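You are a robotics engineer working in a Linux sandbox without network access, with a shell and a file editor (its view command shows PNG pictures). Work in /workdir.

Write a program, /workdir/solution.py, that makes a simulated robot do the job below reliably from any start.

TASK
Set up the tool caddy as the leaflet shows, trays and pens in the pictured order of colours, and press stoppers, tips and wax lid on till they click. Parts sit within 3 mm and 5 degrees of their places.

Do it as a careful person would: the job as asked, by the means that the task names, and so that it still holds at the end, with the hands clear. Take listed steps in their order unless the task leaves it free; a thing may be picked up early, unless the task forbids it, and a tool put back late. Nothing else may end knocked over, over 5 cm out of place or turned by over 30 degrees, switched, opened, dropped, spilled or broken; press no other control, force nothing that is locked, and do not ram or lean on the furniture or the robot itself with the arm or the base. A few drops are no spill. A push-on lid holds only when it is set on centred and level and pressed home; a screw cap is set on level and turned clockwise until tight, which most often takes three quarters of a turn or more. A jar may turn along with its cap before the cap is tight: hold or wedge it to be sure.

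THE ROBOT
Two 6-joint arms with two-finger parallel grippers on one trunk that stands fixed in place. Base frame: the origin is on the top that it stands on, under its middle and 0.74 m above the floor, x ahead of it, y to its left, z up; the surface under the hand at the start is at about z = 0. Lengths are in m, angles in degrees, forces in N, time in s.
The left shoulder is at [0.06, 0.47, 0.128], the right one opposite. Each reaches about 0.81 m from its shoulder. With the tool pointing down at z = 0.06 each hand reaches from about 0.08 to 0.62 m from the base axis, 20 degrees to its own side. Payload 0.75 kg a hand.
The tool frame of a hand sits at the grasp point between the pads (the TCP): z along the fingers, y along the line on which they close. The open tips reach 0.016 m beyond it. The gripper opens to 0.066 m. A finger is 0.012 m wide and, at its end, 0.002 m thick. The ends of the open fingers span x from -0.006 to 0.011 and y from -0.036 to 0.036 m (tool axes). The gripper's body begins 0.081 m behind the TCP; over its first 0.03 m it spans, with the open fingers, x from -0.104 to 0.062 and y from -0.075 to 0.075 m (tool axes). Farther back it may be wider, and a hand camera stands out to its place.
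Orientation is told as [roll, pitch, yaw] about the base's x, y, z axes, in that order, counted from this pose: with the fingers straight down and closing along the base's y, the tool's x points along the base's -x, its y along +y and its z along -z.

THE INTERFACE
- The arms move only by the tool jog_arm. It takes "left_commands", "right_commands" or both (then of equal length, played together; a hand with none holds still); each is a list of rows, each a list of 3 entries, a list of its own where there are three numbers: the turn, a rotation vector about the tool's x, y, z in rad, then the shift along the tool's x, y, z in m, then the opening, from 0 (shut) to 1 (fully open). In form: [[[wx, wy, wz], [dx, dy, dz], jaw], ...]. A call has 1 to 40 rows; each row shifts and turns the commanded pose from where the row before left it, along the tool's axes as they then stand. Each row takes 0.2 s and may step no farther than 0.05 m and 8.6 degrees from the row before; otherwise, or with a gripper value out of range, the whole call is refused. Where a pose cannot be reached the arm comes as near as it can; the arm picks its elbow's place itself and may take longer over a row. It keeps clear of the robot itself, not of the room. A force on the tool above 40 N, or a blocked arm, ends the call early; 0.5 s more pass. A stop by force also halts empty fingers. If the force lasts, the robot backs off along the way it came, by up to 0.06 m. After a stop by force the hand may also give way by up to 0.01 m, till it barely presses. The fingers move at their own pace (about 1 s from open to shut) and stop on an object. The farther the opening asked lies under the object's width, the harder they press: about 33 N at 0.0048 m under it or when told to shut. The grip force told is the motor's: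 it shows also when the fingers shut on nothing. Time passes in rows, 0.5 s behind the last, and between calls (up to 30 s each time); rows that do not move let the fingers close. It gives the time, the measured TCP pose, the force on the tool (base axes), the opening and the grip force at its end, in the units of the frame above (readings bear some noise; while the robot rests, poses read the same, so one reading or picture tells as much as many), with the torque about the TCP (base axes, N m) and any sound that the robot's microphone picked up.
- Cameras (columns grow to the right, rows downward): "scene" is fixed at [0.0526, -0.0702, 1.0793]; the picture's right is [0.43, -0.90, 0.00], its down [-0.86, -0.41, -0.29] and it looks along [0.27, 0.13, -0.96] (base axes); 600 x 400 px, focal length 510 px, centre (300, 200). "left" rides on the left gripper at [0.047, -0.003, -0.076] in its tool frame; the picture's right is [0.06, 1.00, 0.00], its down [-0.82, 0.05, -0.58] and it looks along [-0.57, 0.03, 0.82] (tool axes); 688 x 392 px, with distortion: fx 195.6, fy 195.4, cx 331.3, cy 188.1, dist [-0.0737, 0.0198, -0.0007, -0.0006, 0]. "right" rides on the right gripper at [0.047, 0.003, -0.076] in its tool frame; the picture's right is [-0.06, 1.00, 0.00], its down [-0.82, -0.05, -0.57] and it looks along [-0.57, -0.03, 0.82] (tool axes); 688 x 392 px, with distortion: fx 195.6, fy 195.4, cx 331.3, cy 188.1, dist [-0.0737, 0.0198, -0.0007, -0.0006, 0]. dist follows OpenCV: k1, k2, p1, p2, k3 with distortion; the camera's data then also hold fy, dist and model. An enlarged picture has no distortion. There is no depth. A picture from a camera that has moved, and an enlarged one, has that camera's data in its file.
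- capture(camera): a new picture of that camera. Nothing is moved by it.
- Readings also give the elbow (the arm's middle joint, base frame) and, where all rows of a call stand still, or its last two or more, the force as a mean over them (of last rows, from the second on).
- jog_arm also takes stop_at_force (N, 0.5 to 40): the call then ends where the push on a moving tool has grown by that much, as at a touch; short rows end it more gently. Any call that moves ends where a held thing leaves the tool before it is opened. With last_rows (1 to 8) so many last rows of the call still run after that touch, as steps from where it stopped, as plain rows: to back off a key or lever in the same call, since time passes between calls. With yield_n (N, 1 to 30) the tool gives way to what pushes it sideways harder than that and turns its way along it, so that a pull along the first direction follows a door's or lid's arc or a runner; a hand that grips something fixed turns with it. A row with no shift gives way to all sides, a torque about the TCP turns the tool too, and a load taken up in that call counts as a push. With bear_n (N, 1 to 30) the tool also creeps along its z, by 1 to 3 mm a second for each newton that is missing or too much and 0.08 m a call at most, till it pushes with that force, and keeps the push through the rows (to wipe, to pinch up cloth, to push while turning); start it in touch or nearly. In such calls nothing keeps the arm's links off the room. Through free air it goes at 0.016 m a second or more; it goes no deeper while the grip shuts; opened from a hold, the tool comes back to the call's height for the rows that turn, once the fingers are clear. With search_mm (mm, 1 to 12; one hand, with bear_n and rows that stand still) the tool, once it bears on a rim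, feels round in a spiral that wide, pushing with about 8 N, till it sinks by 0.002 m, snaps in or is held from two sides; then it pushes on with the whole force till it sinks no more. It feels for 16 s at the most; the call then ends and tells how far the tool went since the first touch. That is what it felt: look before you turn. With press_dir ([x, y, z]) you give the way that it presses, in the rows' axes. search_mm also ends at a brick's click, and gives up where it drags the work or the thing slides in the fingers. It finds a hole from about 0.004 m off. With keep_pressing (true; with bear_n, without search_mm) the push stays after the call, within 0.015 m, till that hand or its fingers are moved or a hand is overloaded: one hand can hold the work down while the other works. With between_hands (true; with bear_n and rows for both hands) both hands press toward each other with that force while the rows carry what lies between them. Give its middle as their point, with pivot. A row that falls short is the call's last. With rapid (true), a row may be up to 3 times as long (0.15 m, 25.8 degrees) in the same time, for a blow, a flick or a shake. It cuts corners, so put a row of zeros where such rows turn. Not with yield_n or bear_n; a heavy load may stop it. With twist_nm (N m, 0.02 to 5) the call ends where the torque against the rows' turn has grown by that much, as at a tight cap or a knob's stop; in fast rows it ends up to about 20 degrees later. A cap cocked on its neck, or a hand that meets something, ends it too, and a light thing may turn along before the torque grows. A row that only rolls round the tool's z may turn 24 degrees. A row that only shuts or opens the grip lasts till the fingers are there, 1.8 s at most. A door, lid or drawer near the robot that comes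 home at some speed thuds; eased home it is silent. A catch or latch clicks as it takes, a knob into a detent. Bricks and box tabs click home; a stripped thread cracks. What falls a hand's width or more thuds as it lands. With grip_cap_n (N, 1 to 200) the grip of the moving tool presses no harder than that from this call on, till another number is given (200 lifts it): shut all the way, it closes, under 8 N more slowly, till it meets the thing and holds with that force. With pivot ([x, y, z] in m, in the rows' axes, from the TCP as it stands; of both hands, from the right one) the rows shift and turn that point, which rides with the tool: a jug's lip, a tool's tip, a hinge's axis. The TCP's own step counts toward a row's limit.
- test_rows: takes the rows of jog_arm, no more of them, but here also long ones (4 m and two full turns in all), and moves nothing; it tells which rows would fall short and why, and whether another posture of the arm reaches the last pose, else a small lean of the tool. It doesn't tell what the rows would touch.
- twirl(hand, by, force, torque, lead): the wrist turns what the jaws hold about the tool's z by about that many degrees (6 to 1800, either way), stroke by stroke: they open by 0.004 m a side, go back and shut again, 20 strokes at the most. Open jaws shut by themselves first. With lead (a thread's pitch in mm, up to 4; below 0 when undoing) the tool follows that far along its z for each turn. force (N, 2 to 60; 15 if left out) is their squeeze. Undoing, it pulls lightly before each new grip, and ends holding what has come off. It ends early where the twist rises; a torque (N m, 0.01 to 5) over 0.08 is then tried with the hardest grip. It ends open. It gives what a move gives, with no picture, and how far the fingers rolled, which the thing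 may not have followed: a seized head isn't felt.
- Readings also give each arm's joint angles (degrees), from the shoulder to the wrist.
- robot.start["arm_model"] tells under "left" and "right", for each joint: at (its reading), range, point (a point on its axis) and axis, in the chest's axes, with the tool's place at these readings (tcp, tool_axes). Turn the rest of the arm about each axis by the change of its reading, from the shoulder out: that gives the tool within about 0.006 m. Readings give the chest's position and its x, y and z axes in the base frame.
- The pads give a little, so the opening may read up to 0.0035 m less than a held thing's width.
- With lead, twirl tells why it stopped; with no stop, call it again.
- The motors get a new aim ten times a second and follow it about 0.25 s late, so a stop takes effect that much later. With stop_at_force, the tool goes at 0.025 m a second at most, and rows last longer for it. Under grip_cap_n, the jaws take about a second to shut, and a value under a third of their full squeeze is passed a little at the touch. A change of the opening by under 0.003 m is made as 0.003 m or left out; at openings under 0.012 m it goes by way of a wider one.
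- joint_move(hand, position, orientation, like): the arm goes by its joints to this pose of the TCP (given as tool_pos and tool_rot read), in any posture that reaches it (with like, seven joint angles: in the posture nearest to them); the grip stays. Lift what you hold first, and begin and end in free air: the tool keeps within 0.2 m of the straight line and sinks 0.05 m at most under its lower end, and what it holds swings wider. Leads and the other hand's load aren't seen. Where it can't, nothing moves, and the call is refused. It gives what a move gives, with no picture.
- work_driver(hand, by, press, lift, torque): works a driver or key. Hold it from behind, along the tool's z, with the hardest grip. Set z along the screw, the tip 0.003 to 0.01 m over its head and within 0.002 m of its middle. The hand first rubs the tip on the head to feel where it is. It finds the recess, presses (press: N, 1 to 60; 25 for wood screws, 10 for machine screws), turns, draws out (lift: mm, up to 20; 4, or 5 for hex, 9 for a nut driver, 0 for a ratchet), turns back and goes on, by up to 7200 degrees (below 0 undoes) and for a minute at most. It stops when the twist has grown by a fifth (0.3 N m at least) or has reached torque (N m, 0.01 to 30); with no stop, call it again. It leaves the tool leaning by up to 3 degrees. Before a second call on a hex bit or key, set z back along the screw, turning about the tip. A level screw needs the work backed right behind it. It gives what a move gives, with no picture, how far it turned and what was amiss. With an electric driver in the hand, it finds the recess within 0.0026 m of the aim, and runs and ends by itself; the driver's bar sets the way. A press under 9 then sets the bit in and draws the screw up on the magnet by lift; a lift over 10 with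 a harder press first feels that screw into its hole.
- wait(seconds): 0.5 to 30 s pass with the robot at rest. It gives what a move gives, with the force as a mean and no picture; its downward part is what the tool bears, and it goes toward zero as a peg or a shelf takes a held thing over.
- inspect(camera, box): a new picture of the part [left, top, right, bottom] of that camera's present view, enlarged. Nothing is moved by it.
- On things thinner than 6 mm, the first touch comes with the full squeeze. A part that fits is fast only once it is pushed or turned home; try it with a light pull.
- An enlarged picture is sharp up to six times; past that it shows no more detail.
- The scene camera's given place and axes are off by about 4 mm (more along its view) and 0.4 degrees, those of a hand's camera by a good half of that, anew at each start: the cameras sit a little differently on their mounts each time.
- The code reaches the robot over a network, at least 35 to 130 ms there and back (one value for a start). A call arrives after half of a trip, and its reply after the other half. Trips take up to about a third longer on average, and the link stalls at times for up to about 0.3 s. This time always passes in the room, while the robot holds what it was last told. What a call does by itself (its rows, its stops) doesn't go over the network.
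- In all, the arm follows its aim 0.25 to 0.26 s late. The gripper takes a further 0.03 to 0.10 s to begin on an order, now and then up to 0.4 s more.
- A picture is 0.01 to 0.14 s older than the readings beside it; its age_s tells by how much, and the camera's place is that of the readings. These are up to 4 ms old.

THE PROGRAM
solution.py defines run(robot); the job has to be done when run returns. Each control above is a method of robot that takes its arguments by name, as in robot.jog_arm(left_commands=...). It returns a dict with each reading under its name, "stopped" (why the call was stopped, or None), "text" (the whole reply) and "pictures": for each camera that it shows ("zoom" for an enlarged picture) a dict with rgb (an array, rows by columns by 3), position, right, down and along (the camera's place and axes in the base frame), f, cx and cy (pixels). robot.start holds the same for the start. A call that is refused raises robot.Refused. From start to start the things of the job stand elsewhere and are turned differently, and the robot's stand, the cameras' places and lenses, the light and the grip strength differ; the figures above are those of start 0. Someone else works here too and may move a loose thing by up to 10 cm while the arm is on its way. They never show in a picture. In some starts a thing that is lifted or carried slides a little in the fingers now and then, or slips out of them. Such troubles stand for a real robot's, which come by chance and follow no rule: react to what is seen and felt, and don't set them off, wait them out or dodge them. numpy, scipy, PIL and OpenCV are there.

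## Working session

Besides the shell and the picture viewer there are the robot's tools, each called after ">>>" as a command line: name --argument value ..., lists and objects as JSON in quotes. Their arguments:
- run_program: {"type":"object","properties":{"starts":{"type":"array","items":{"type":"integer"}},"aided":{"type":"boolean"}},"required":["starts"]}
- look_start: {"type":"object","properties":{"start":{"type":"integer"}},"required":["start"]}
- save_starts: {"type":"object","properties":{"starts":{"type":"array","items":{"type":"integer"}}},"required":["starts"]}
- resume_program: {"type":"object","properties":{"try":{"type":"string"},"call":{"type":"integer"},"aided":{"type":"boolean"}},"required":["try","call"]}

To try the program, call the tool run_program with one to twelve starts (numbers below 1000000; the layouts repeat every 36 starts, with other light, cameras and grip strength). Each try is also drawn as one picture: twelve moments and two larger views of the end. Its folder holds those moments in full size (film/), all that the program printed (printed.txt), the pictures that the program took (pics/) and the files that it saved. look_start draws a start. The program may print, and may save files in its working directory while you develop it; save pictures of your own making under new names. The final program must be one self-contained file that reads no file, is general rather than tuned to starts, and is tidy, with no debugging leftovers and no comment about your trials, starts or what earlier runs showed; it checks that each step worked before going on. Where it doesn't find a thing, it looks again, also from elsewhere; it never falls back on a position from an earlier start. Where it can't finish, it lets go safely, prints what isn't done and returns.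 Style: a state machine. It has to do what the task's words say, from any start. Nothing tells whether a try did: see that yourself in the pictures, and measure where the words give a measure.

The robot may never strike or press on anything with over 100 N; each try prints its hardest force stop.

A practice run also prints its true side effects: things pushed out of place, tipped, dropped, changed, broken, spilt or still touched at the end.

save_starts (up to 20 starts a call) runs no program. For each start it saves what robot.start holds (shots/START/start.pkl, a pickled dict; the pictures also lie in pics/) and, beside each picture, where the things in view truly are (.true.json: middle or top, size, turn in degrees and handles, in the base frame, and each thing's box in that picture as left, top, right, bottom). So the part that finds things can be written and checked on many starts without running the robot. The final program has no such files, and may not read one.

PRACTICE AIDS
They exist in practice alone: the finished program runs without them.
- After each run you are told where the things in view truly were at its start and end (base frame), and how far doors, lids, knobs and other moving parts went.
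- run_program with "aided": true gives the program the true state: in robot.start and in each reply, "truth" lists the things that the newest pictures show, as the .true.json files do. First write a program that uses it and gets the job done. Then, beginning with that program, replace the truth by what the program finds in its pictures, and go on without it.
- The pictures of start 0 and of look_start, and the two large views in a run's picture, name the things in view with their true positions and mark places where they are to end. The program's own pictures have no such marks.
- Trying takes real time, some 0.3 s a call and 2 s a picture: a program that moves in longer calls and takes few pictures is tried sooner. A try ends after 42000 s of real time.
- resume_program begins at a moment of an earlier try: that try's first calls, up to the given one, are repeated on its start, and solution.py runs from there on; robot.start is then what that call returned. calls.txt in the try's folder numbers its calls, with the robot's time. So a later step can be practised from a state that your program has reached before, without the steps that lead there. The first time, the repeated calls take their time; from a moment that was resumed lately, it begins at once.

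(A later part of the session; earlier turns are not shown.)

View /workdir/v/a.png

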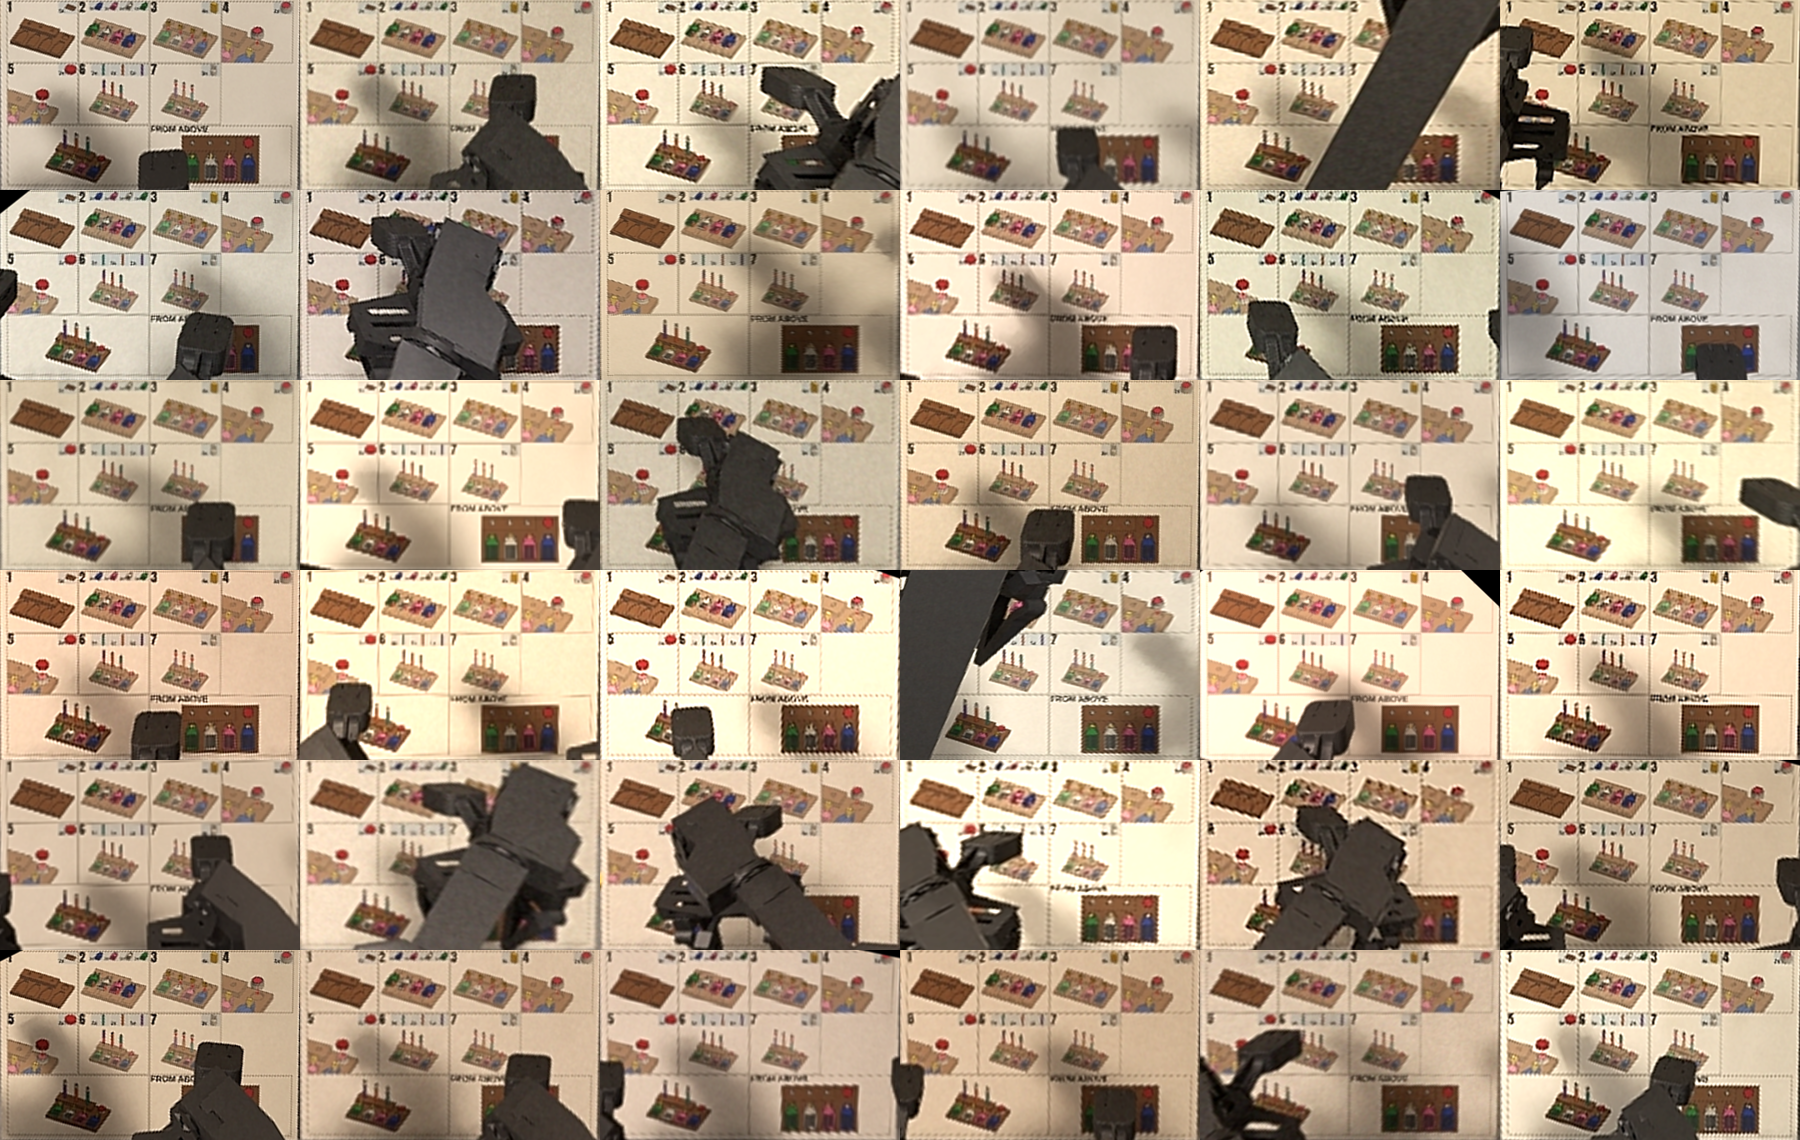

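```bash
cd /workdir && ls -la . src runs v | head -120 && cat src/geom.py
```

```text
.:
total 74548
drwxr-xr-x  9 agent agent     4096 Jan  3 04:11 .
drwxr-xr-x 22 root  root      4096 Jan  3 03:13 ..
drwxr-xr-x  2 agent agent     4096 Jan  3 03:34 __pycache__
-rw-r--r--  1 agent agent     1854 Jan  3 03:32 dev.py
-rw-r--r--  1 agent agent     5954 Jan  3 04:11 leaf.pkl
-rw-r--r--  1 agent agent 56519096 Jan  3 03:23 log6.pkl
-rw-r--r--  1 agent agent 19715735 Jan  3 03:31 log7.pkl
-rw-r--r--  1 agent agent      325 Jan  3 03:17 mont.py
drwxr-xr-x  2 agent agent     4096 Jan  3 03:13 pics
drwxr-xr-x  9 agent agent     4096 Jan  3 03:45 runs
-rw-r--r--  1 agent agent     5763 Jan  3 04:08 shapes_dev.py
drwxr-xr-x 38 agent agent     4096 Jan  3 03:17 shots
-rw-r--r--  1 agent agent     1342 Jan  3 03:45 solution.py
drwxr-xr-x  3 agent agent     4096 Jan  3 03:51 src
drwxr-xr-x  3 agent agent     4096 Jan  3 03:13 start0
-rw-r--r--  1 agent agent      705 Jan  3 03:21 t1.py
-rw-r--r--  1 agent agent     1250 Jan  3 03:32 t2.py
-rw-r--r--  1 agent agent     1131 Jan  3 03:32 t3.py
-rw-r--r--  1 agent agent      840 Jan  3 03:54 t4.py
-rw-r--r--  1 agent agent     1496 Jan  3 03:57 t5.py
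-rw-r--r--  1 agent agent      912 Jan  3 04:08 t6.py
-rw-r--r--  1 agent agent     2002 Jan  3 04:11 t7.py
-rw-r--r--  1 agent agent      959 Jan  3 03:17 truthlist.py
drwxr-xr-x  2 agent agent     4096 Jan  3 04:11 v

runs:
total 36
drwxr-xr-x 9 agent agent 4096 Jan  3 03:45 .
drwxr-xr-x 9 agent agent 4096 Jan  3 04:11 ..
drwxr-xr-x 3 agent agent 4096 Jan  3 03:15 002_start1
drwxr-xr-x 4 agent agent 4096 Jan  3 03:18 004_start13
drwxr-xr-x 4 agent agent 4096 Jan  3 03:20 005_start13
drwxr-xr-x 4 agent agent 4096 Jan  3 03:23 006_start13
drwxr-xr-x 4 agent agent 4096 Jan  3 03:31 007_start13
drwxr-xr-x 4 agent agent 4096 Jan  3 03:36 008_start13
drwxr-xr-x 4 agent agent 4096 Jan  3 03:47 009_start13

src:
total 36
drwxr-xr-x 3 agent agent  4096 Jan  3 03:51 .
drwxr-xr-x 9 agent agent  4096 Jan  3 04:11 ..
drwxr-xr-x 2 agent agent  4096 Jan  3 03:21 __pycache__
-rw-r--r-- 1 agent agent 16069 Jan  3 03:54 fit.py
-rw-r--r-- 1 agent agent  5176 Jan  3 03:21 geom.py

v:
total 20596
drwxr-xr-x 2 agent agent    4096 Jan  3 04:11 .
drwxr-xr-x 9 agent agent    4096 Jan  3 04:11 ..
-rw-r--r-- 1 agent agent 3796873 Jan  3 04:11 a.png
-rw-r--r-- 1 agent agent  326359 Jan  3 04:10 b.png
-rw-r--r-- 1 agent agent 2931734 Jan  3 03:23 c.png
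-rw-r--r-- 1 agent agent 3374273 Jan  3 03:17 m0.png
-rw-r--r-- 1 agent agent 3254066 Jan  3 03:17 m1.png
-rw-r--r-- 1 agent agent 3377907 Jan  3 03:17 m2.png
-rw-r--r-- 1 agent agent 3342773 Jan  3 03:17 m3.png
-rw-r--r-- 1 agent agent  666765 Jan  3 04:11 ref.png
import math

import cv2
import numpy as np

# ---------------------------------------------------------------- geometry

RAD = math.pi / 180
X, Y, Z = np.eye(3)
TOOL_DOWN = np.diag([-1.0, 1.0, -1.0])


def unit(v):
    v = np.asarray(v, float)
    return v / (np.linalg.norm(v) + 1e-12)


def rot(w):
    """Rotation matrix of a rotation vector."""
    return cv2.Rodrigues(np.asarray(w, float).reshape(3, 1))[0]


def rotvec(R):
    return cv2.Rodrigues(np.ascontiguousarray(R[:3, :3], float))[0].ravel()


def rx(a):
    c, s = math.cos(a), math.sin(a)
    return np.array([[1, 0, 0], [0, c, -s], [0, s, c]])


def ry(a):
    c, s = math.cos(a), math.sin(a)
    return np.array([[c, 0, s], [0, 1, 0], [-s, 0, c]])


def rz(a):
    c, s = math.cos(a), math.sin(a)
    return np.array([[c, -s, 0], [s, c, 0], [0, 0, 1]])


def pose(R=None, p=None):
    T = np.eye(4)
    if R is not None:
        T[:3, :3] = R
    if p is not None:
        T[:3, 3] = p
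    return T


def inv(T):
    R = T[:3, :3].T
    return pose(R, -R @ T[:3, 3])


def apply(T, P):
    return np.asarray(P, float) @ T[:3, :3].T + T[:3, 3]


def shifted(T, d):
    """The pose moved by d in the base frame."""
    return pose(T[:3, :3], T[:3, 3] + np.asarray(d, float))


def gap(A, B):
    """Distance (m) and angle (rad) between two poses."""
    return (float(np.linalg.norm(A[:3, 3] - B[:3, 3])),
            float(np.linalg.norm(rotvec(A[:3, :3].T @ B[:3, :3]))))


def blend(A, B, s):
    w = rotvec(A[:3, :3].T @ B[:3, :3])
    return pose(A[:3, :3] @ rot(w * s), A[:3, 3] + s * (B[:3, 3] - A[:3, 3]))


def wrap(a):
    return (a + math.pi) % (2 * math.pi) - math.pi


def heading(v):
    return math.atan2(v[1], v[0])


def from_rpy(rpy):
    r, p, y = np.asarray(rpy, float) * RAD
    return rz(y) @ ry(p) @ rx(r) @ TOOL_DOWN


def to_rpy(R):
    M = R[:3, :3] @ TOOL_DOWN
    return [math.atan2(M[2, 1], M[2, 2]) / RAD,
            -math.asin(max(-1.0, min(1.0, M[2, 0]))) / RAD,
            math.atan2(M[1, 0], M[0, 0]) / RAD]


# -------------------------------------------------------------- kinematics

class Chain:
    """Kinematics of one arm: six joints with a spherical wrist."""

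    UPPER_BEND = math.atan2(0.06, 0.3)
    FLANGE = np.array([[0.0, 0, 1], [0, 1, 0], [-1, 0, 0]])
    USED = [0, 1, 3, 4, 5, 6]

    def __init__(self, model, chest):
        points = np.array(model["point"])
        self.side = 1.0 if model["axis"][0][2] > 0 else -1.0
        self.shoulder = points[1] + np.asarray(chest)
        self.upper = float(np.linalg.norm(points[3] - points[1]))
        self.fore = float(np.linalg.norm(points[5] - points[3]))
        self.hand = float(np.linalg.norm(np.array(model["tcp"]) - points[5]))
        self.low, self.high = (np.array(model["range"])[self.USED] * RAD).T

    def frames(self, q):
        """Joint axes, a point on each, and the pose of the tool."""
        s = self.side
        R1 = rz(s * q[0])
        lean = q[1] + self.UPPER_BEND
        elbow = self.shoulder + self.upper * (R1 @ [math.sin(lean), 0, math.cos(lean)])
        R3 = R1 @ ry(q[1] + q[2] - math.pi / 2)
        wrist = elbow + self.fore * R3[:, 0]
        R4 = R3 @ rx(s * q[3])
        R6 = R4 @ ry(q[4]) @ rx(s * q[5])
        axes = np.array([s * Z, R1[:, 1], R1[:, 1], s * R3[:, 0], R4[:, 1], s * R6[:, 0]])
        points = np.array([self.shoulder, self.shoulder, elbow, wrist, wrist, wrist])
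        return axes, points, pose(R6 @ self.FLANGE, wrist + self.hand * R6[:, 0])

    def forward(self, q):
        return self.frames(q)[2]

    def jacobian(self, q):
        """Rows: the tool's shift, then its turn, both in base axes."""
        axes, points, T = self.frames(q)
        return np.vstack([np.cross(axes, T[:3, 3] - points).T, axes.T])

    def solve(self, T, flipped=False):
        """Joint angles for a tool pose (elbow up), ranges unchecked; None beyond reach."""
        d = T[:3, 3] - self.hand * T[:3, 2] - self.shoulder
        a, b, c = self.upper, self.fore, math.sqrt(d @ d)
        if not abs(a - b) + 0.02 < c < a + b:
            return None
        turn = math.atan2(d[1], d[0])
        lean = (math.atan2(math.hypot(d[0], d[1]), d[2])
                - math.acos((a * a + c * c - b * b) / (2 * a * c)))
        q2 = lean - self.UPPER_BEND
        q3 = math.pi - math.acos((a * a + b * b - c * c) / (2 * a * b)) + self.UPPER_BEND
        M = (rz(turn) @ ry(q2 + q3 - math.pi / 2)).T @ T[:3, :3] @ self.FLANGE.T
        k = -1.0 if flipped else 1.0
        q5 = k * math.acos(max(-1.0, min(1.0, M[0, 0])))
        q4 = math.atan2(k * M[1, 0], -k * M[2, 0])
        q6 = math.atan2(k * M[0, 1], k * M[0, 2])
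        s = self.side
        return np.array([s * turn, q2, q3, s * q4, q5, s * q6])

    def nearest(self, T, like):
        """The solution in the same wrist posture as the joint angles like."""
        found = [q for q in (self.solve(T), self.solve(T, True)) if q is not None]
        if not found:
            return None
        found = [like + wrap(q - like) for q in found]
        return min(found, key=lambda q: np.abs(q - like).sum())

    def margin(self, q):
        return float(min((q - self.low).min(), (self.high - q).min()))
```

```bash
cd /workdir && cat src/fit.py && cat shapes_dev.py && cat dev.py mont.py truthlist.py
```

```text
from geom import *

# ------------------------------------------------------ pictures and models

class View:
    """An undistorted picture with its pinhole camera (pose: camera to base)."""

    def __init__(self, picture, camera_pose=None):
        self.rgb = np.ascontiguousarray(picture["rgb"])
        self.height, self.width = self.rgb.shape[:2]
        self.f = float(picture["f"])
        self.centre = np.array([picture["cx"], picture["cy"]], float) - 0.5
        self.pose = camera_of(picture) if camera_pose is None else camera_pose
        self._smooth = {}

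    def project(self, P):
        C = apply(inv(self.pose), P)
        return self.f * C[..., :2] / np.maximum(C[..., 2:], 1e-4) + self.centre

    def rays(self, uv):
        d = (np.asarray(uv, float) - self.centre) / self.f
        return np.concatenate([d, np.ones(d.shape[:-1] + (1,))], -1) @ self.pose[:3, :3].T

    def on_level(self, uv, z):
        """Where the rays through these pixels meet the level plane at height z."""
        d, eye = self.rays(uv), self.pose[:3, 3]
        return eye + d * ((z - eye[2]) / np.minimum(d[..., 2:], -1e-6))

    def inside(self, uv, border=0):
        return ((uv[..., 0] >= border) & (uv[..., 0] <= self.width - 1 - border)
                & (uv[..., 1] >= border) & (uv[..., 1] <= self.height - 1 - border))

    def pixels_per_m(self, point):
        return self.f / max(0.02, apply(inv(self.pose), point)[2])

    def smooth(self, sigma):
        """Blurred brightness and two colour differences."""
        if sigma not in self._smooth:
            mix = np.array([[0.33, 0.34, 0.33], [0.7, -0.7, 0], [0.4, 0.4, -0.8]], np.float32)
            image = cv2.transform(self.rgb.astype(np.float32), mix)
            self._smooth[sigma] = cv2.GaussianBlur(image, (0, 0), sigma)
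        return self._smooth[sigma]


def camera_of(picture):
    u, _, vt = np.linalg.svd(np.array([picture["right"], picture["down"], picture["along"]]).T)
    return pose(u @ vt, picture["position"])


def sample(image, uv):
    uv = np.asarray(uv, np.float32)
    flat = uv.reshape(-1, 2)
    rows = -(-len(flat) // 1024)
    grid = np.zeros((rows * 1024, 2), np.float32)
    grid[:len(flat)] = flat
    out = cv2.remap(image, grid.reshape(rows, 1024, 2), None, cv2.INTER_LINEAR,
                    borderMode=cv2.BORDER_REPLICATE)
    return out.reshape((-1,) + image.shape[2:])[:len(flat)].reshape(uv.shape[:-1] + image.shape[2:])


class Shape:
    """A body as its edges (with both face normals) and its triangles."""

    def __init__(self):
        self.edges = np.zeros((0, 4, 3))
        self.weight = np.zeros(0)
        self.outline_only = np.zeros(0, bool)
        self.triangles = np.zeros((0, 3, 3))

    def loft(self, rings, weights=None, sides=1.0, curved=False, ends=(-Z, Z), caps=(True, True)):
        """Adds the surface through rings that run anticlockwise, seen from the last one."""
        rings = np.asarray(rings, float)
        after = np.roll(rings, -1, 1)
        normals = np.cross(after[1:] - rings[:-1], rings[1:] - after[:-1])
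        normals /= np.linalg.norm(normals, axis=2, keepdims=True) + 1e-15
        count = rings.shape[1]
        faces = np.concatenate([np.broadcast_to(ends[0], (1, count, 3)), normals,
                                np.broadcast_to(ends[1], (1, count, 3))])
        weights = np.ones(len(rings)) if weights is None else np.asarray(weights, float)
        sides = np.broadcast_to(sides, (len(rings) - 1, count))
        around = np.stack([rings, after, faces[:-1], faces[1:]], 2).reshape(-1, 4, 3)
        upward = np.stack([rings[:-1], rings[1:], normals, np.roll(normals, 1, 1)], 2).reshape(-1, 4, 3)
        weight = np.r_[np.repeat(weights, count), sides.ravel()]
        outline = np.r_[np.repeat(weights < 0, count), np.full(len(upward), curved) | (sides.ravel() < 0)]
        keep = weight != 0
        self.edges = np.concatenate([self.edges, np.concatenate([around, upward])[keep]])
        self.weight = np.r_[self.weight, np.abs(weight[keep])]
        self.outline_only = np.r_[self.outline_only, outline[keep]]
        coarse = rings[:, ::3] if curved else rings
        after = np.roll(coarse, -1, 1)
        parts = [self.triangles,
                 np.stack([coarse[:-1], after[:-1], after[1:]], 2).reshape(-1, 3, 3),
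                 np.stack([coarse[:-1], after[1:], coarse[1:]], 2).reshape(-1, 3, 3)]
        for ring, capped in zip(coarse[[0, -1]], caps):
            if capped:
                parts.append(np.stack([np.broadcast_to(ring[0], ring[2:].shape), ring[1:-1], ring[2:]], 1))
        self.triangles = np.concatenate(parts)
        return self

    def prism(self, outline, low, high, **options):
        return self.loft([level(outline, low), level(outline, high)], **options)

    def hollow(self, outline, low, high, **options):
        """Adds a pocket that is open at the top."""
        return self.loft([level(outline, low)[::-1], level(outline, high)[::-1]],
                         ends=(Z, Z), caps=(False, False), **options)

    def turned(self, profile, **options):
        """Adds a body of revolution from (radius, height) pairs."""
        return self.loft([level(circle(r), z) for r, z in profile], curved=True, **options)

    @property
    def vertices(self):
        return self.triangles.reshape(-1, 3)

    def points(self, eye, spacing):
        """Points on the edges that face the eye: edge numbers and places along them."""
        a, b, n1, n2 = self.edges.transpose(1, 0, 2)
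        sight = eye - (a + b) / 2
        sight /= np.linalg.norm(sight, axis=1, keepdims=True)
        front1, front2 = (n1 * sight).sum(1) > 0, (n2 * sight).sum(1) > 0
        concave = (np.cross(n1, n2) * (b - a)).sum(1) > 1e-9
        seen = np.where(self.outline_only, (front1 ^ front2) & ~concave,
                        np.where(concave, front1 & front2, front1 | front2))
        length = np.linalg.norm(np.cross(b - a, sight), axis=1) * seen
        ends = np.cumsum(length)
        marks = np.arange(spacing / 2, ends[-1], spacing)
        index = np.searchsorted(ends, marks)
        return index, 1 - (ends[index] - marks) / length[index]

    def at(self, index, share):
        a, b = self.edges[index, 0], self.edges[index, 1]
        return a + share[:, None] * (b - a), (b - a) / np.linalg.norm(b - a, axis=1, keepdims=True)

    def hides(self, P, eye, clear=0.0006):
        """Which of the points (in this shape's frame) the shape hides from the eye."""
        a, b, c = (self.triangles - eye).transpose(1, 0, 2)
        sides = np.stack([np.cross(a, b), np.cross(b, c), np.cross(c, a)])
        volume = (sides[0] * c).sum(1)
        sides = (sides * np.sign(volume)[:, None]).astype(np.float32)
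        d = P - eye
        reach = np.linalg.norm(d, axis=1)
        s0, s1, s2 = (d / reach[:, None]).astype(np.float32) @ sides.transpose(0, 2, 1)
        hit = (s0 > 0) & (s1 > 0) & (s2 > 0)
        return (hit & (np.abs(volume) < (s0 + s1 + s2) * (reach[:, None] - clear))).any(1)


def level(outline, z):
    outline = np.asarray(outline, float)
    return np.c_[outline, np.full(len(outline), z)]


def circle(radius, centre=(0, 0), count=48):
    a = np.arange(count) * 2 * math.pi / count
    return np.c_[np.cos(a), np.sin(a)] * radius + centre


def rectangle(x0, x1, y0, y1):
    return np.array([[x0, y0], [x1, y0], [x1, y1], [x0, y1]], float)


def mirrored(half):
    """A whole outline from its right half, given from front to back."""
    half = np.asarray(half, float)
    return np.vstack([half, half[::-1] * [-1, 1]])


# ------------------------------------------------------------ edge fitting

def cover(view, bodies, grow=0):
    """Mask of the pixels that convex bodies (arrays of corners in the base frame) cover."""
    mask = np.zeros((view.height, view.width), np.uint8)
    for corners in bodies:
        ahead = apply(inv(view.pose), corners)[:, 2] > 0.004
        if ahead.sum() >= 3:
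            uv = np.clip(view.project(corners[ahead]), -8000, 8000)
            cv2.fillConvexPoly(mask, cv2.convexHull(np.round(uv).astype(np.int32)), 1)
    return cv2.dilate(mask, np.ones((2 * grow + 1,) * 2, np.uint8)) if grow else mask


class Trace:
    """The visible edge points of posed shapes in one view, and the picture's edges near them."""

    def __init__(self, view, T, group, blockers=(), mask=None, count=320):
        self.view = view
        bodies = [(shape, T @ place) for shape, place in group] + list(blockers)
        eye = view.pose[:3, 3]
        middle = view.on_level([view.width / 2, view.height / 2], T[2, 3])
        size = max(np.ptp(shape.vertices, axis=0).max() for shape, _ in group)
        near = T[:3, 3] if size < 0.15 or np.linalg.norm(middle - T[:3, 3]) > 0.2 else middle
        self.scale = view.pixels_per_m(near)
        spacing = max(3.0 / self.scale, min(size, view.width / self.scale) / 90)
        found = []
        for number, (shape, place) in enumerate(group):
            index, share = shape.points(apply(inv(T @ place), eye), spacing)
            P, D = shape.at(index, share)
            found.append(np.c_[apply(place, P), D @ place[:3, :3].T, shape.weight[index],
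                               np.full(len(P), number), index, share])
        rows = np.vstack(found)
        world = apply(T, rows[:, :3])
        uv = view.project(world)
        keep = view.inside(uv, 3) & (apply(inv(view.pose), world)[:, 2] > 0.02)
        if mask is not None:
            keep &= sample(mask, uv) == 0
        rows = rows[keep]
        rows = rows[np.unique(np.linspace(0, len(rows) - 1, min(len(rows), 2 * count)).astype(int))]
        for shape, place in bodies:
            if len(rows):
                back = inv(place)
                rows = rows[~shape.hides(apply(back @ T, rows[:, :3]), apply(back, eye))]
        self.P, self.D, self.weight, self.source = rows[:, :3], rows[:, 3:6], rows[:, 6], rows[:, 7:]

    def __len__(self):
        return len(self.P)

    def lines(self, T):
        """Picture positions and unit normals of the points at this pose."""
        uv = self.view.project(apply(T, self.P))
        along = self.view.project(apply(T, self.P + 1e-4 * self.D)) - uv
        along /= np.linalg.norm(along, axis=1, keepdims=True) + 1e-12
        return uv, along[:, ::-1] * [1, -1]

    def search(self, T, radius, most=4):
        """Finds the strongest edges of the picture across each point, within radius pixels."""
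        self.uv, self.normal = self.lines(T)
        step = 0.5 if radius <= 8 else 1.0 if radius <= 20 else 2.0
        steps = np.arange(-radius - 2 * step, radius + 2.5 * step, step)
        across = self.uv[:, None] + steps[:, None] * self.normal[:, None]
        along = self.normal[:, None, ::-1] * [1, -1] * (1 + step)
        image = self.view.smooth(0.4 + 0.8 * step)
        profile = sum(sample(image, across + k * along) for k in (-1, 0, 1)) / 3
        slope = np.linalg.norm(profile[:, 2:] - profile[:, :-2], axis=2) / (2 * step)
        before, here, behind = slope[:, :-2], slope[:, 1:-1], slope[:, 2:]
        contrast = here * (0.6 + 0.8 * step) / (25 + profile[:, 2:-2, 0])
        contrast = np.where((here >= before) & (here > behind), contrast, 0)
        best = np.argsort(-contrast, axis=1)[:, :most]
        pick = lambda a: np.take_along_axis(a, best, 1)
        bend = np.minimum(pick(before) - 2 * pick(here) + pick(behind), -1e-6)
        self.offset = steps[2:-2][best] + step * np.clip((pick(before) - pick(behind)) / (2 * bend), -1, 1)
        self.strength = pick(contrast) ** 2 / (pick(contrast) ** 2 + 0.02 ** 2)

    def match(self, T, sigma):
        """Distance to the likeliest edges, the weight of each point, and the Jacobian."""
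        M = inv(self.view.pose) @ T
        C = apply(M, self.P)
        uv = self.view.f * C[:, :2] / C[:, 2:] + self.view.centre
        miss = self.offset - ((uv - self.uv) * self.normal).sum(1, keepdims=True)
        likely = self.strength * np.exp(-0.5 * (miss / sigma) ** 2)
        total = likely.sum(1) + 1e-9
        pull = np.c_[self.normal, -(self.normal * C[:, :2]).sum(1) / C[:, 2]] * (self.view.f / C[:, 2:])
        pull = pull @ M[:3, :3]
        return ((likely * miss).sum(1) / total, self.weight * total / (total + 0.3),
                np.c_[pull, np.cross(self.P, pull)])

    def best_shift(self, T, radius):
        """The shift in the picture, within radius pixels, that puts most points on edges."""
        step = max(1.0, radius / 12)
        image = self.view.smooth(round(0.4 + 0.6 * step, 1))
        light = (0.6 + 0.6 * step) / (25 + image[..., :1])
        gx = cv2.Sobel(image, -1, 1, 0, ksize=1) * light / 2
        gy = cv2.Sobel(image, -1, 0, 1, ksize=1) * light / 2
        tensor = np.stack([(gx * gx).sum(2), (gx * gy).sum(2), (gy * gy).sum(2)], 2)
        few = slice(None, None, 1 + len(self) // 160)
        uv, n = (a[few] for a in self.lines(T))
        span = np.arange(-radius, radius + step / 2, step)
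        shifts = np.stack(np.meshgrid(span, span), -1).reshape(-1, 2)
        t = sample(tensor, uv + shifts[:, None])
        across = t[..., 0] * n[:, 0] ** 2 + 2 * t[..., 1] * n[:, 0] * n[:, 1] + t[..., 2] * n[:, 1] ** 2
        power = np.maximum(across - 3 * (t[..., 0] + t[..., 2] - across), 0)
        score = (power / (power + 0.035 ** 2)) @ self.weight[few]
        return shifts[np.argmax(score * (1 - 0.12 * (shifts ** 2).sum(1) / radius ** 2))]


def nudged(T, step):
    return T @ pose(rot(step[3:]), step[:3])


def offset_of(T0, T):
    D = inv(T0) @ T
    return np.r_[D[:3, 3], rotvec(D)]


class Fit:
    """A fitted pose, the share of edge points that the picture bears out, and its information."""

    def __init__(self, T, score=0.0, information=None, traces=()):
        self.T, self.score, self.traces = T, score, traces
        self.information = np.zeros((6, 6)) if information is None else information


def fit_pose(views, group, T0, prior, reach, blockers=(), masks=None, slide=0.0):
    """Fits rigidly joined shapes to the edges in the views.

    prior is the 6 x 6 information about the pose (shift, then turn, in its own axes),
    reach how far (m) an edge may lie from its guess, slide how far the whole may.
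    """
    masks = masks or [None] * len(views)
    T = T0

    def trace():
        found = [Trace(v, T, group, blockers, m) for v, m in zip(views, masks)]
        return [t for t in found if len(t) >= 12]

    traces = trace()
    if traces and slide:
        first = traces[0]
        shift = first.best_shift(T, max(4.0, slide * first.scale))
        uv, normal = first.lines(T)
        first.search(T, 2)
        J = first.match(T, 1.0)[2]
        H = J.T @ J / len(J) * 4 + prior + np.diag([0, 0, 0, 1e5, 1e5, 1e5])
        T = nudged(T, np.linalg.solve(H, J.T @ (normal @ shift) / len(J) * 4))
        traces = trace()
    H = np.zeros((6, 6))
    for stage, share in enumerate((1.0, 0.45, 0.0)):
        if stage == 2:
            traces = trace()
        if not traces:
            return Fit(T0)
        radii = [float(np.clip(reach * share * t.scale, 3.0, 40.0)) for t in traces]
        for t, radius in zip(traces, radii):
            t.search(T, radius)
        for narrowing in (0.55, 0.55, 0.45, 0.45, 0.35, 0.3, 0.25, 0.25):
            H, g = np.zeros((6, 6)), np.zeros(6)
            for t, radius in zip(traces, radii):
                sigma = max(0.8, radius * narrowing)
                miss, weight, J = t.match(T, sigma)
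                weight = weight * min(1.0, 40 / len(t)) / (0.5 * sigma) ** 2
                H += (J.T * weight) @ J
                g += J.T @ (weight * miss)
            T = nudged(T, np.linalg.solve(H + prior, g - prior @ offset_of(T0, T)))
    weights = [t.match(T, 1.0)[1].sum() * 1.3 / t.weight.sum() for t in traces]
    return Fit(T, float(np.average(weights, weights=[len(t) for t in traces])), H, traces)


def spread(shift, turn):
    """Information for a pose known to these shifts (m) and turns (degrees) in its own axes."""
    return np.diag(1 / np.r_[np.broadcast_to(shift, 3), np.broadcast_to(turn, 3) * RAD] ** 2)
from dev import *
from fit import *
MM=1e-3
def caddy(p):
    s=Shape(); g=lambda k:p[k]*MM
    s.prism(rectangle(-.132,.132,-.083,.083),0,g('top'),weights=[0.5,1],caps=(False,False))
    s.prism(rectangle(-.132,g('bx'),g('by'),.083),g('top'),.034,weights=[0.5,1],ends=(Z,Z))
    for i in range(4):
        s.hollow(mirrored([[g('pw'),g('p0')],[g('pw'),g('p1')],[g('pn'),g('p2')]])+[g('px')+(i-1.5)*g('pitch'),0],g('floor'),g('top'))
    for i in range(3):
        s.hollow(circle(g('hr'),(g('hx')+i*g('hp'),g('hy'))),0.01,.034,curved=True,sides=0,weights=[0,1])
    s.hollow(circle(g('wr'),(g('wx'),g('wy'))),g('wfloor'),g('top'),curved=True,sides=0)
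    return s
CADDY=dict(top=16,bx=52,by=31,pw=23.2,p0=-73,p1=-14,p2=20,pn=11.5,px=0,pitch=64,floor=11,hr=7.5,hx=-97,hp=60,hy=57,wr=17.6,wx=96,wy=57,wfloor=11)
def draw(view,T,group,im=None,col=(0,255,255),blockers=(),mask=None,k=2):
    if im is None: im=cv2.resize(view.rgb,None,fx=k,fy=k,interpolation=cv2.INTER_CUBIC)
    k=im.shape[1]/view.width
    t=Trace(view,T,group,blockers,mask,count=1000)
    if len(t):
        for u in t.lines(T)[0]: cv2.circle(im,tuple(np.round(((u+.5)*k-.5)*8).astype(int)),9,col,-1,cv2.LINE_AA,3)
    return im
def darkmask(v,t=62):
    g=cv2.GaussianBlur(v.rgb,(0,0),1.5).astype(int)
    m=((g.max(2)<t+25)&(g.max(2)-g.min(2)<22)).astype(np.uint8)
    m=cv2.morphologyEx(m,cv2.MORPH_OPEN,np.ones((13,13),np.uint8))
    return cv2.dilate(m,np.ones((11,11),np.uint8))
def bundle(make,p,obs,free,rounds=4,radius=(6,4,3,3),lock=None):
    """obs: list of [view,T,mask,prior]; refines p and every T"""
    for it in range(rounds):
        n=len(free); tr=[]
        for o in obs:
            ex=o[4] if len(o)>4 else {}
            s=make({**p,**ex}); ds=[make({**p,**ex,k:p[k]+0.02}) for k in free]
            t=Trace(o[0],o[1],[(s,np.eye(4))],mask=o[2],count=500); t.search(o[1],radius[min(it,len(radius)-1)])
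            idx=t.source[:,1].astype(int); sh=t.source[:,2]
            t.dP=np.stack([(d.at(idx,sh)[0]-t.P)/0.02 for d in ds],2) if n else np.zeros((len(t),3,0)); t.P0=t.P.copy(); tr.append(t)
        dp=np.zeros(n)
        for sg in np.array([.5,.4,.35,.3,.3,.3])*radius[min(it,len(radius)-1)]:
            N=n+6*len(obs); H=np.zeros((N,N)); g=np.zeros(N); H[:n,:n]+=np.eye(n)*0.3; res=[]
            for i,(o,t) in enumerate(zip(obs,tr)):
                t.P=t.P0+t.dP@dp
                miss,w,J=t.match(o[1],sg)
                JJ=np.c_[np.einsum('ij,ijk->ik',J[:,:3],t.dP),J]; ix=np.r_[np.arange(n),n+6*i+np.arange(6)]
                H[np.ix_(ix,ix)]+=(JJ.T*w)@JJ; g[ix]+=JJ.T@(w*miss); H[np.ix_(ix[n:],ix[n:])]+=o[3]
                res.append((np.sqrt((w*miss**2).sum()/w.sum()),w.sum()/t.weight.sum()*1.3))
            x=np.linalg.solve(H,g); dp+=x[:n]
            for i,o in enumerate(obs): o[1]=nudged(o[1],x[n+6*i:n+6*i+6])
        for k,d in zip(free,dp): p[k]=round(float(p[k]+d),3)
    sd=np.sqrt(np.diag(np.linalg.inv(H))[:n])*0.5
    print({k:(round(p[k],2),round(float(s),2)) for k,s in zip(free,sd)}); print(np.round(np.array(res).T,2))
    return p
def loadpic(base):
    d=json.load(open(base+'.json')); d['rgb']=cv2.imread(base+'.png')[...,::-1].copy(); return d
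def tray(p):
    s=Shape(); g=lambda k:p[k]*MM
    s.prism(mirrored([[g('w'),-.046],[g('w'),g('sh')],[g('bn'),.046]]),0,g('base'),weights=[0.6,0.3],sides=0,caps=(False,False))
    half=[[g('w'),-.046],[g('w'),g('sh')],[g('n'),g('ny')],[g('n'),.046],[g('r'),.046],[g('r'),g('r3')],[g('ni'),g('r3')],[g('ni'),g('r2')],[g('r'),g('r2')],[g('r'),g('r1')],[g('ni'),g('r1')],[g('ni')+1e-6,g('nyi')],[g('wi'),g('shi')],[g('wi'),g('back')]]
    s.prism(mirrored(half),g('base'),g('h'),weights=[0.3,1],sides=0.5,ends=(Z,Z),caps=(False,False))
    return s
TRAY=dict(w=22.5,sh=12,bn=10.3,base=2,n=10.3,ny=29,r=5.8,r3=42.4,r2=32,r1=29.8,ni=8.3,nyi=28.3,wi=20.5,shi=11.4,back=-44,h=17)
def stopper(p):
    g=lambda k:p[k]*MM; r=lambda cx,cy,z:level(rectangle(-g('w')+cx,g('w')-cx,-g('t')+cy,g('t')-cy),z)
    return Shape().loft([r(g('c0'),g('d0'),0),r(0,0,g('h0')),r(0,0,.028-g('h1')),r(g('c1'),g('d1'),.028)])
STOPPER=dict(w=8,t=5,c0=1.2,d0=1.2,h0=2.2,c1=1,d1=1,h1=1)
def tip(p):
    g=lambda k:p[k]*MM
    s=Shape().turned([(g('hr'),g('hd')),(g('hc'),0),(g('r'),0),(g('r'),g('h0')),(g('r1'),g('h1'))],weights=[1,1,1,.5,1],ends=(-Z,Z),caps=(True,True))
    return s.prism(rectangle(-g('bw'),g('bw'),-g('bt'),g('bt')),g('h1'),g('top'),weights=[0,1])
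TIP=dict(hr=2.8,hd=1.5,hc=4.2,r=7,h0=14,r1=5,h1=16.5,bw=5.5,bt=1.4,top=26)
def pot(p):
    g=lambda k:p[k]*MM
    return Shape().turned([(g('r'),0),(.017,g('h0')),(g('r1'),g('h0')),(g('r1'),g('h1')),(g('r2'),g('h2')),(g('r3'),g('h2'))],weights=[1,1,0.01,0.01,1,1])
POT=dict(r=17,h0=15,r1=15,h1=19,r2=14,h2=21,r3=12.6)
def lid(p):
    g=lambda k:p[k]*MM
    return Shape().turned([(g('r'),0),(g('r'),g('h0')),(g('r1'),.011)])
LID=dict(r=17.5,h0=10,r1=16.3)
def pen(p):
    g=lambda k:p[k]*MM
    s=Shape().turned([(g('r0'),0),(g('r'),g('h0')),(g('r'),g('h1')),(g('r2'),g('h2'))],weights=[1,-1,-1,1])
    return s.turned([(g('rn'),g('h2')),(g('rn'),g('h3')),(g('r4'),g('h4')),(g('r5'),.112)],weights=[0,-1,-1,-1])
PEN=dict(r0=5.8,r=7,h0=2,h1=95,r2=6,h2=102,rn=2.5,h3=109.5,r4=2,h4=111.2,r5=1)
def lying(c,az,roll=0,length=0): 
    R=rz(az*RAD)@ry(np.pi/2)@rz(roll*RAD); return pose(R,np.array(c)-R[:,2]*length/2)

def fingers(p):
    g=lambda k:p[k]*MM; s=Shape(); w=p['open']/2+g('w0')
    for k in (1,-1):
        r=lambda x0,x1,y0,y1,z:level(rectangle(k*g('dx')+x0,k*g('dx')+x1,*sorted([k*(w+y0),k*(w+y1)])),z)
        s.loft([r(g('a1'),g('b1'),g('i1'),g('o1'),-0.02),r(g('a0'),g('b0'),0,g('o0'),0.016)],weights=[0,1],sides=np.array([-1,1,1,-1])*1.0,caps=(False,True))
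    return s
FING=dict(w0=0,a0=-6,b0=6,o0=2,a1=-15,b1=15,i1=1,o1=14,dx=0)
"""development helpers (not part of the final program)"""
import sys,pickle,json,glob,os
sys.path.insert(0,'/workdir/src')
from geom import *
np.set_printoptions(precision=4,suppress=True,linewidth=200)
def campose(p): return pose(np.array([p['right'],p['down'],p['along']]).T,p['position'])
def proj(p,P):
    c=apply(inv(campose(p)),np.atleast_2d(P)); x=c[:,:2]/c[:,2:]
    if 'dist' in p:
        k1,k2,p1,p2,k3=p['dist']; r2=(x**2).sum(1,keepdims=True)
        x=x*(1+k1*r2+k2*r2**2)
    return x*[p['f'],p.get('fy',p['f'])]+[p['cx'],p['cy']]
def sheet(ims,path,cols=3,w=600):
    ims=[cv2.resize(i,(w,int(w*i.shape[0]/i.shape[1])),interpolation=cv2.INTER_AREA if i.shape[1]>w else cv2.INTER_CUBIC) for i in ims]
    h=max(i.shape[0] for i in ims)
    ims=[np.pad(i,((0,h-i.shape[0]),(0,0),(0,0))) for i in ims]
    while len(ims)%cols: ims.append(np.zeros_like(ims[0]))
    cv2.imwrite(path,np.vstack([np.hstack(ims[r:r+cols]) for r in range(0,len(ims),cols)])[...,::-1])
def last_run(k=-1): return sorted(glob.glob('/workdir/runs/*_start*'),key=lambda s:int(os.path.basename(s).split('_')[0]))[k]
def scatter(x,y,c=None,title='',w=300,h=230,line=False):
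    im=np.full((h,w,3),255,np.uint8); x=np.asarray(x,float); y=np.asarray(y,float)
    x0,x1,y0,y1=x.min(),x.max()+1e-9,y.min(),y.max()+1e-9
    f=lambda a,b:(int(35+(a-x0)/(x1-x0)*(w-45)),int(h-20-(b-y0)/(y1-y0)*(h-40)))
    if y0<0<y1: cv2.line(im,f(x0,0),f(x1,0),(190,190,190))
    if x0<0<x1: cv2.line(im,f(0,y0),f(0,y1),(190,190,190))
    cols=[(0,0,220),(220,0,0),(0,150,0),(200,140,0),(150,0,150),(0,150,150)]
    for i in range(len(x)): cv2.circle(im,f(x[i],y[i]),2,cols[int(c[i])%6 if c is not None else 0],-1)
    for t,p in [(title,(60,12)),(f'{y1:.3g}',(0,24)),(f'{y0:.3g}',(0,h-20)),(f'{x0:.3g}',(30,h-4)),(f'{x1:.3g}',(w-45,h-4))]: cv2.putText(im,t,p,0,0.4,(0,0,0))
    return im
import pickle,numpy as np,cv2,sys
def load(i): return pickle.load(open(f'shots/{i}/start.pkl','rb'))
if __name__=='__main__':
  for k in range(4):
    ims=[load(i)['pictures']['scene']['rgb'] for i in range(9*k,9*k+9)]
    m=np.vstack([np.hstack(ims[3*r:3*r+3]) for r in range(3)])
    cv2.imwrite(f'v/m{k}.png',m[...,::-1])
import json,glob,numpy as np
from mont import load
def truth(i):
    out={}
    for c in ['scene','left','right']:
        for t in json.load(open(f'shots/{i}/pics/000_{c}.true.json'))['things']:
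            out[(t['name'],tuple(t['centre']))]=t
    return list(out.values())
if __name__=='__main__':
  names={}
  for i in range(36):
    T=truth(i); d=load(i)
    c=[t for t in T if t['name']=='tool caddy'][0]
    p=[t for t in T if t['name']=='resin pen']
    print(i,len(T),'caddy',c['centre'],c['yaw'],'pen',p[0]['centre'] if p else None,p[0]['yaw'] if p else None,'cam',d['pictures']['scene']['position'],d['pictures']['scene']['f'],d['arm_model']['left']['point'][1],d['arm_model']['right']['point'][1])
    for t in T: names.setdefault(t['name'],[]).append(t)
  for n,l in names.items():
    C=np.array([t['centre'] for t in l]);print(n,len(l),C.min(0),C.max(0),set(tuple(t['size']) for t in l),set(t['tilt'] for t in l), set(k for t in l for k in t))
```

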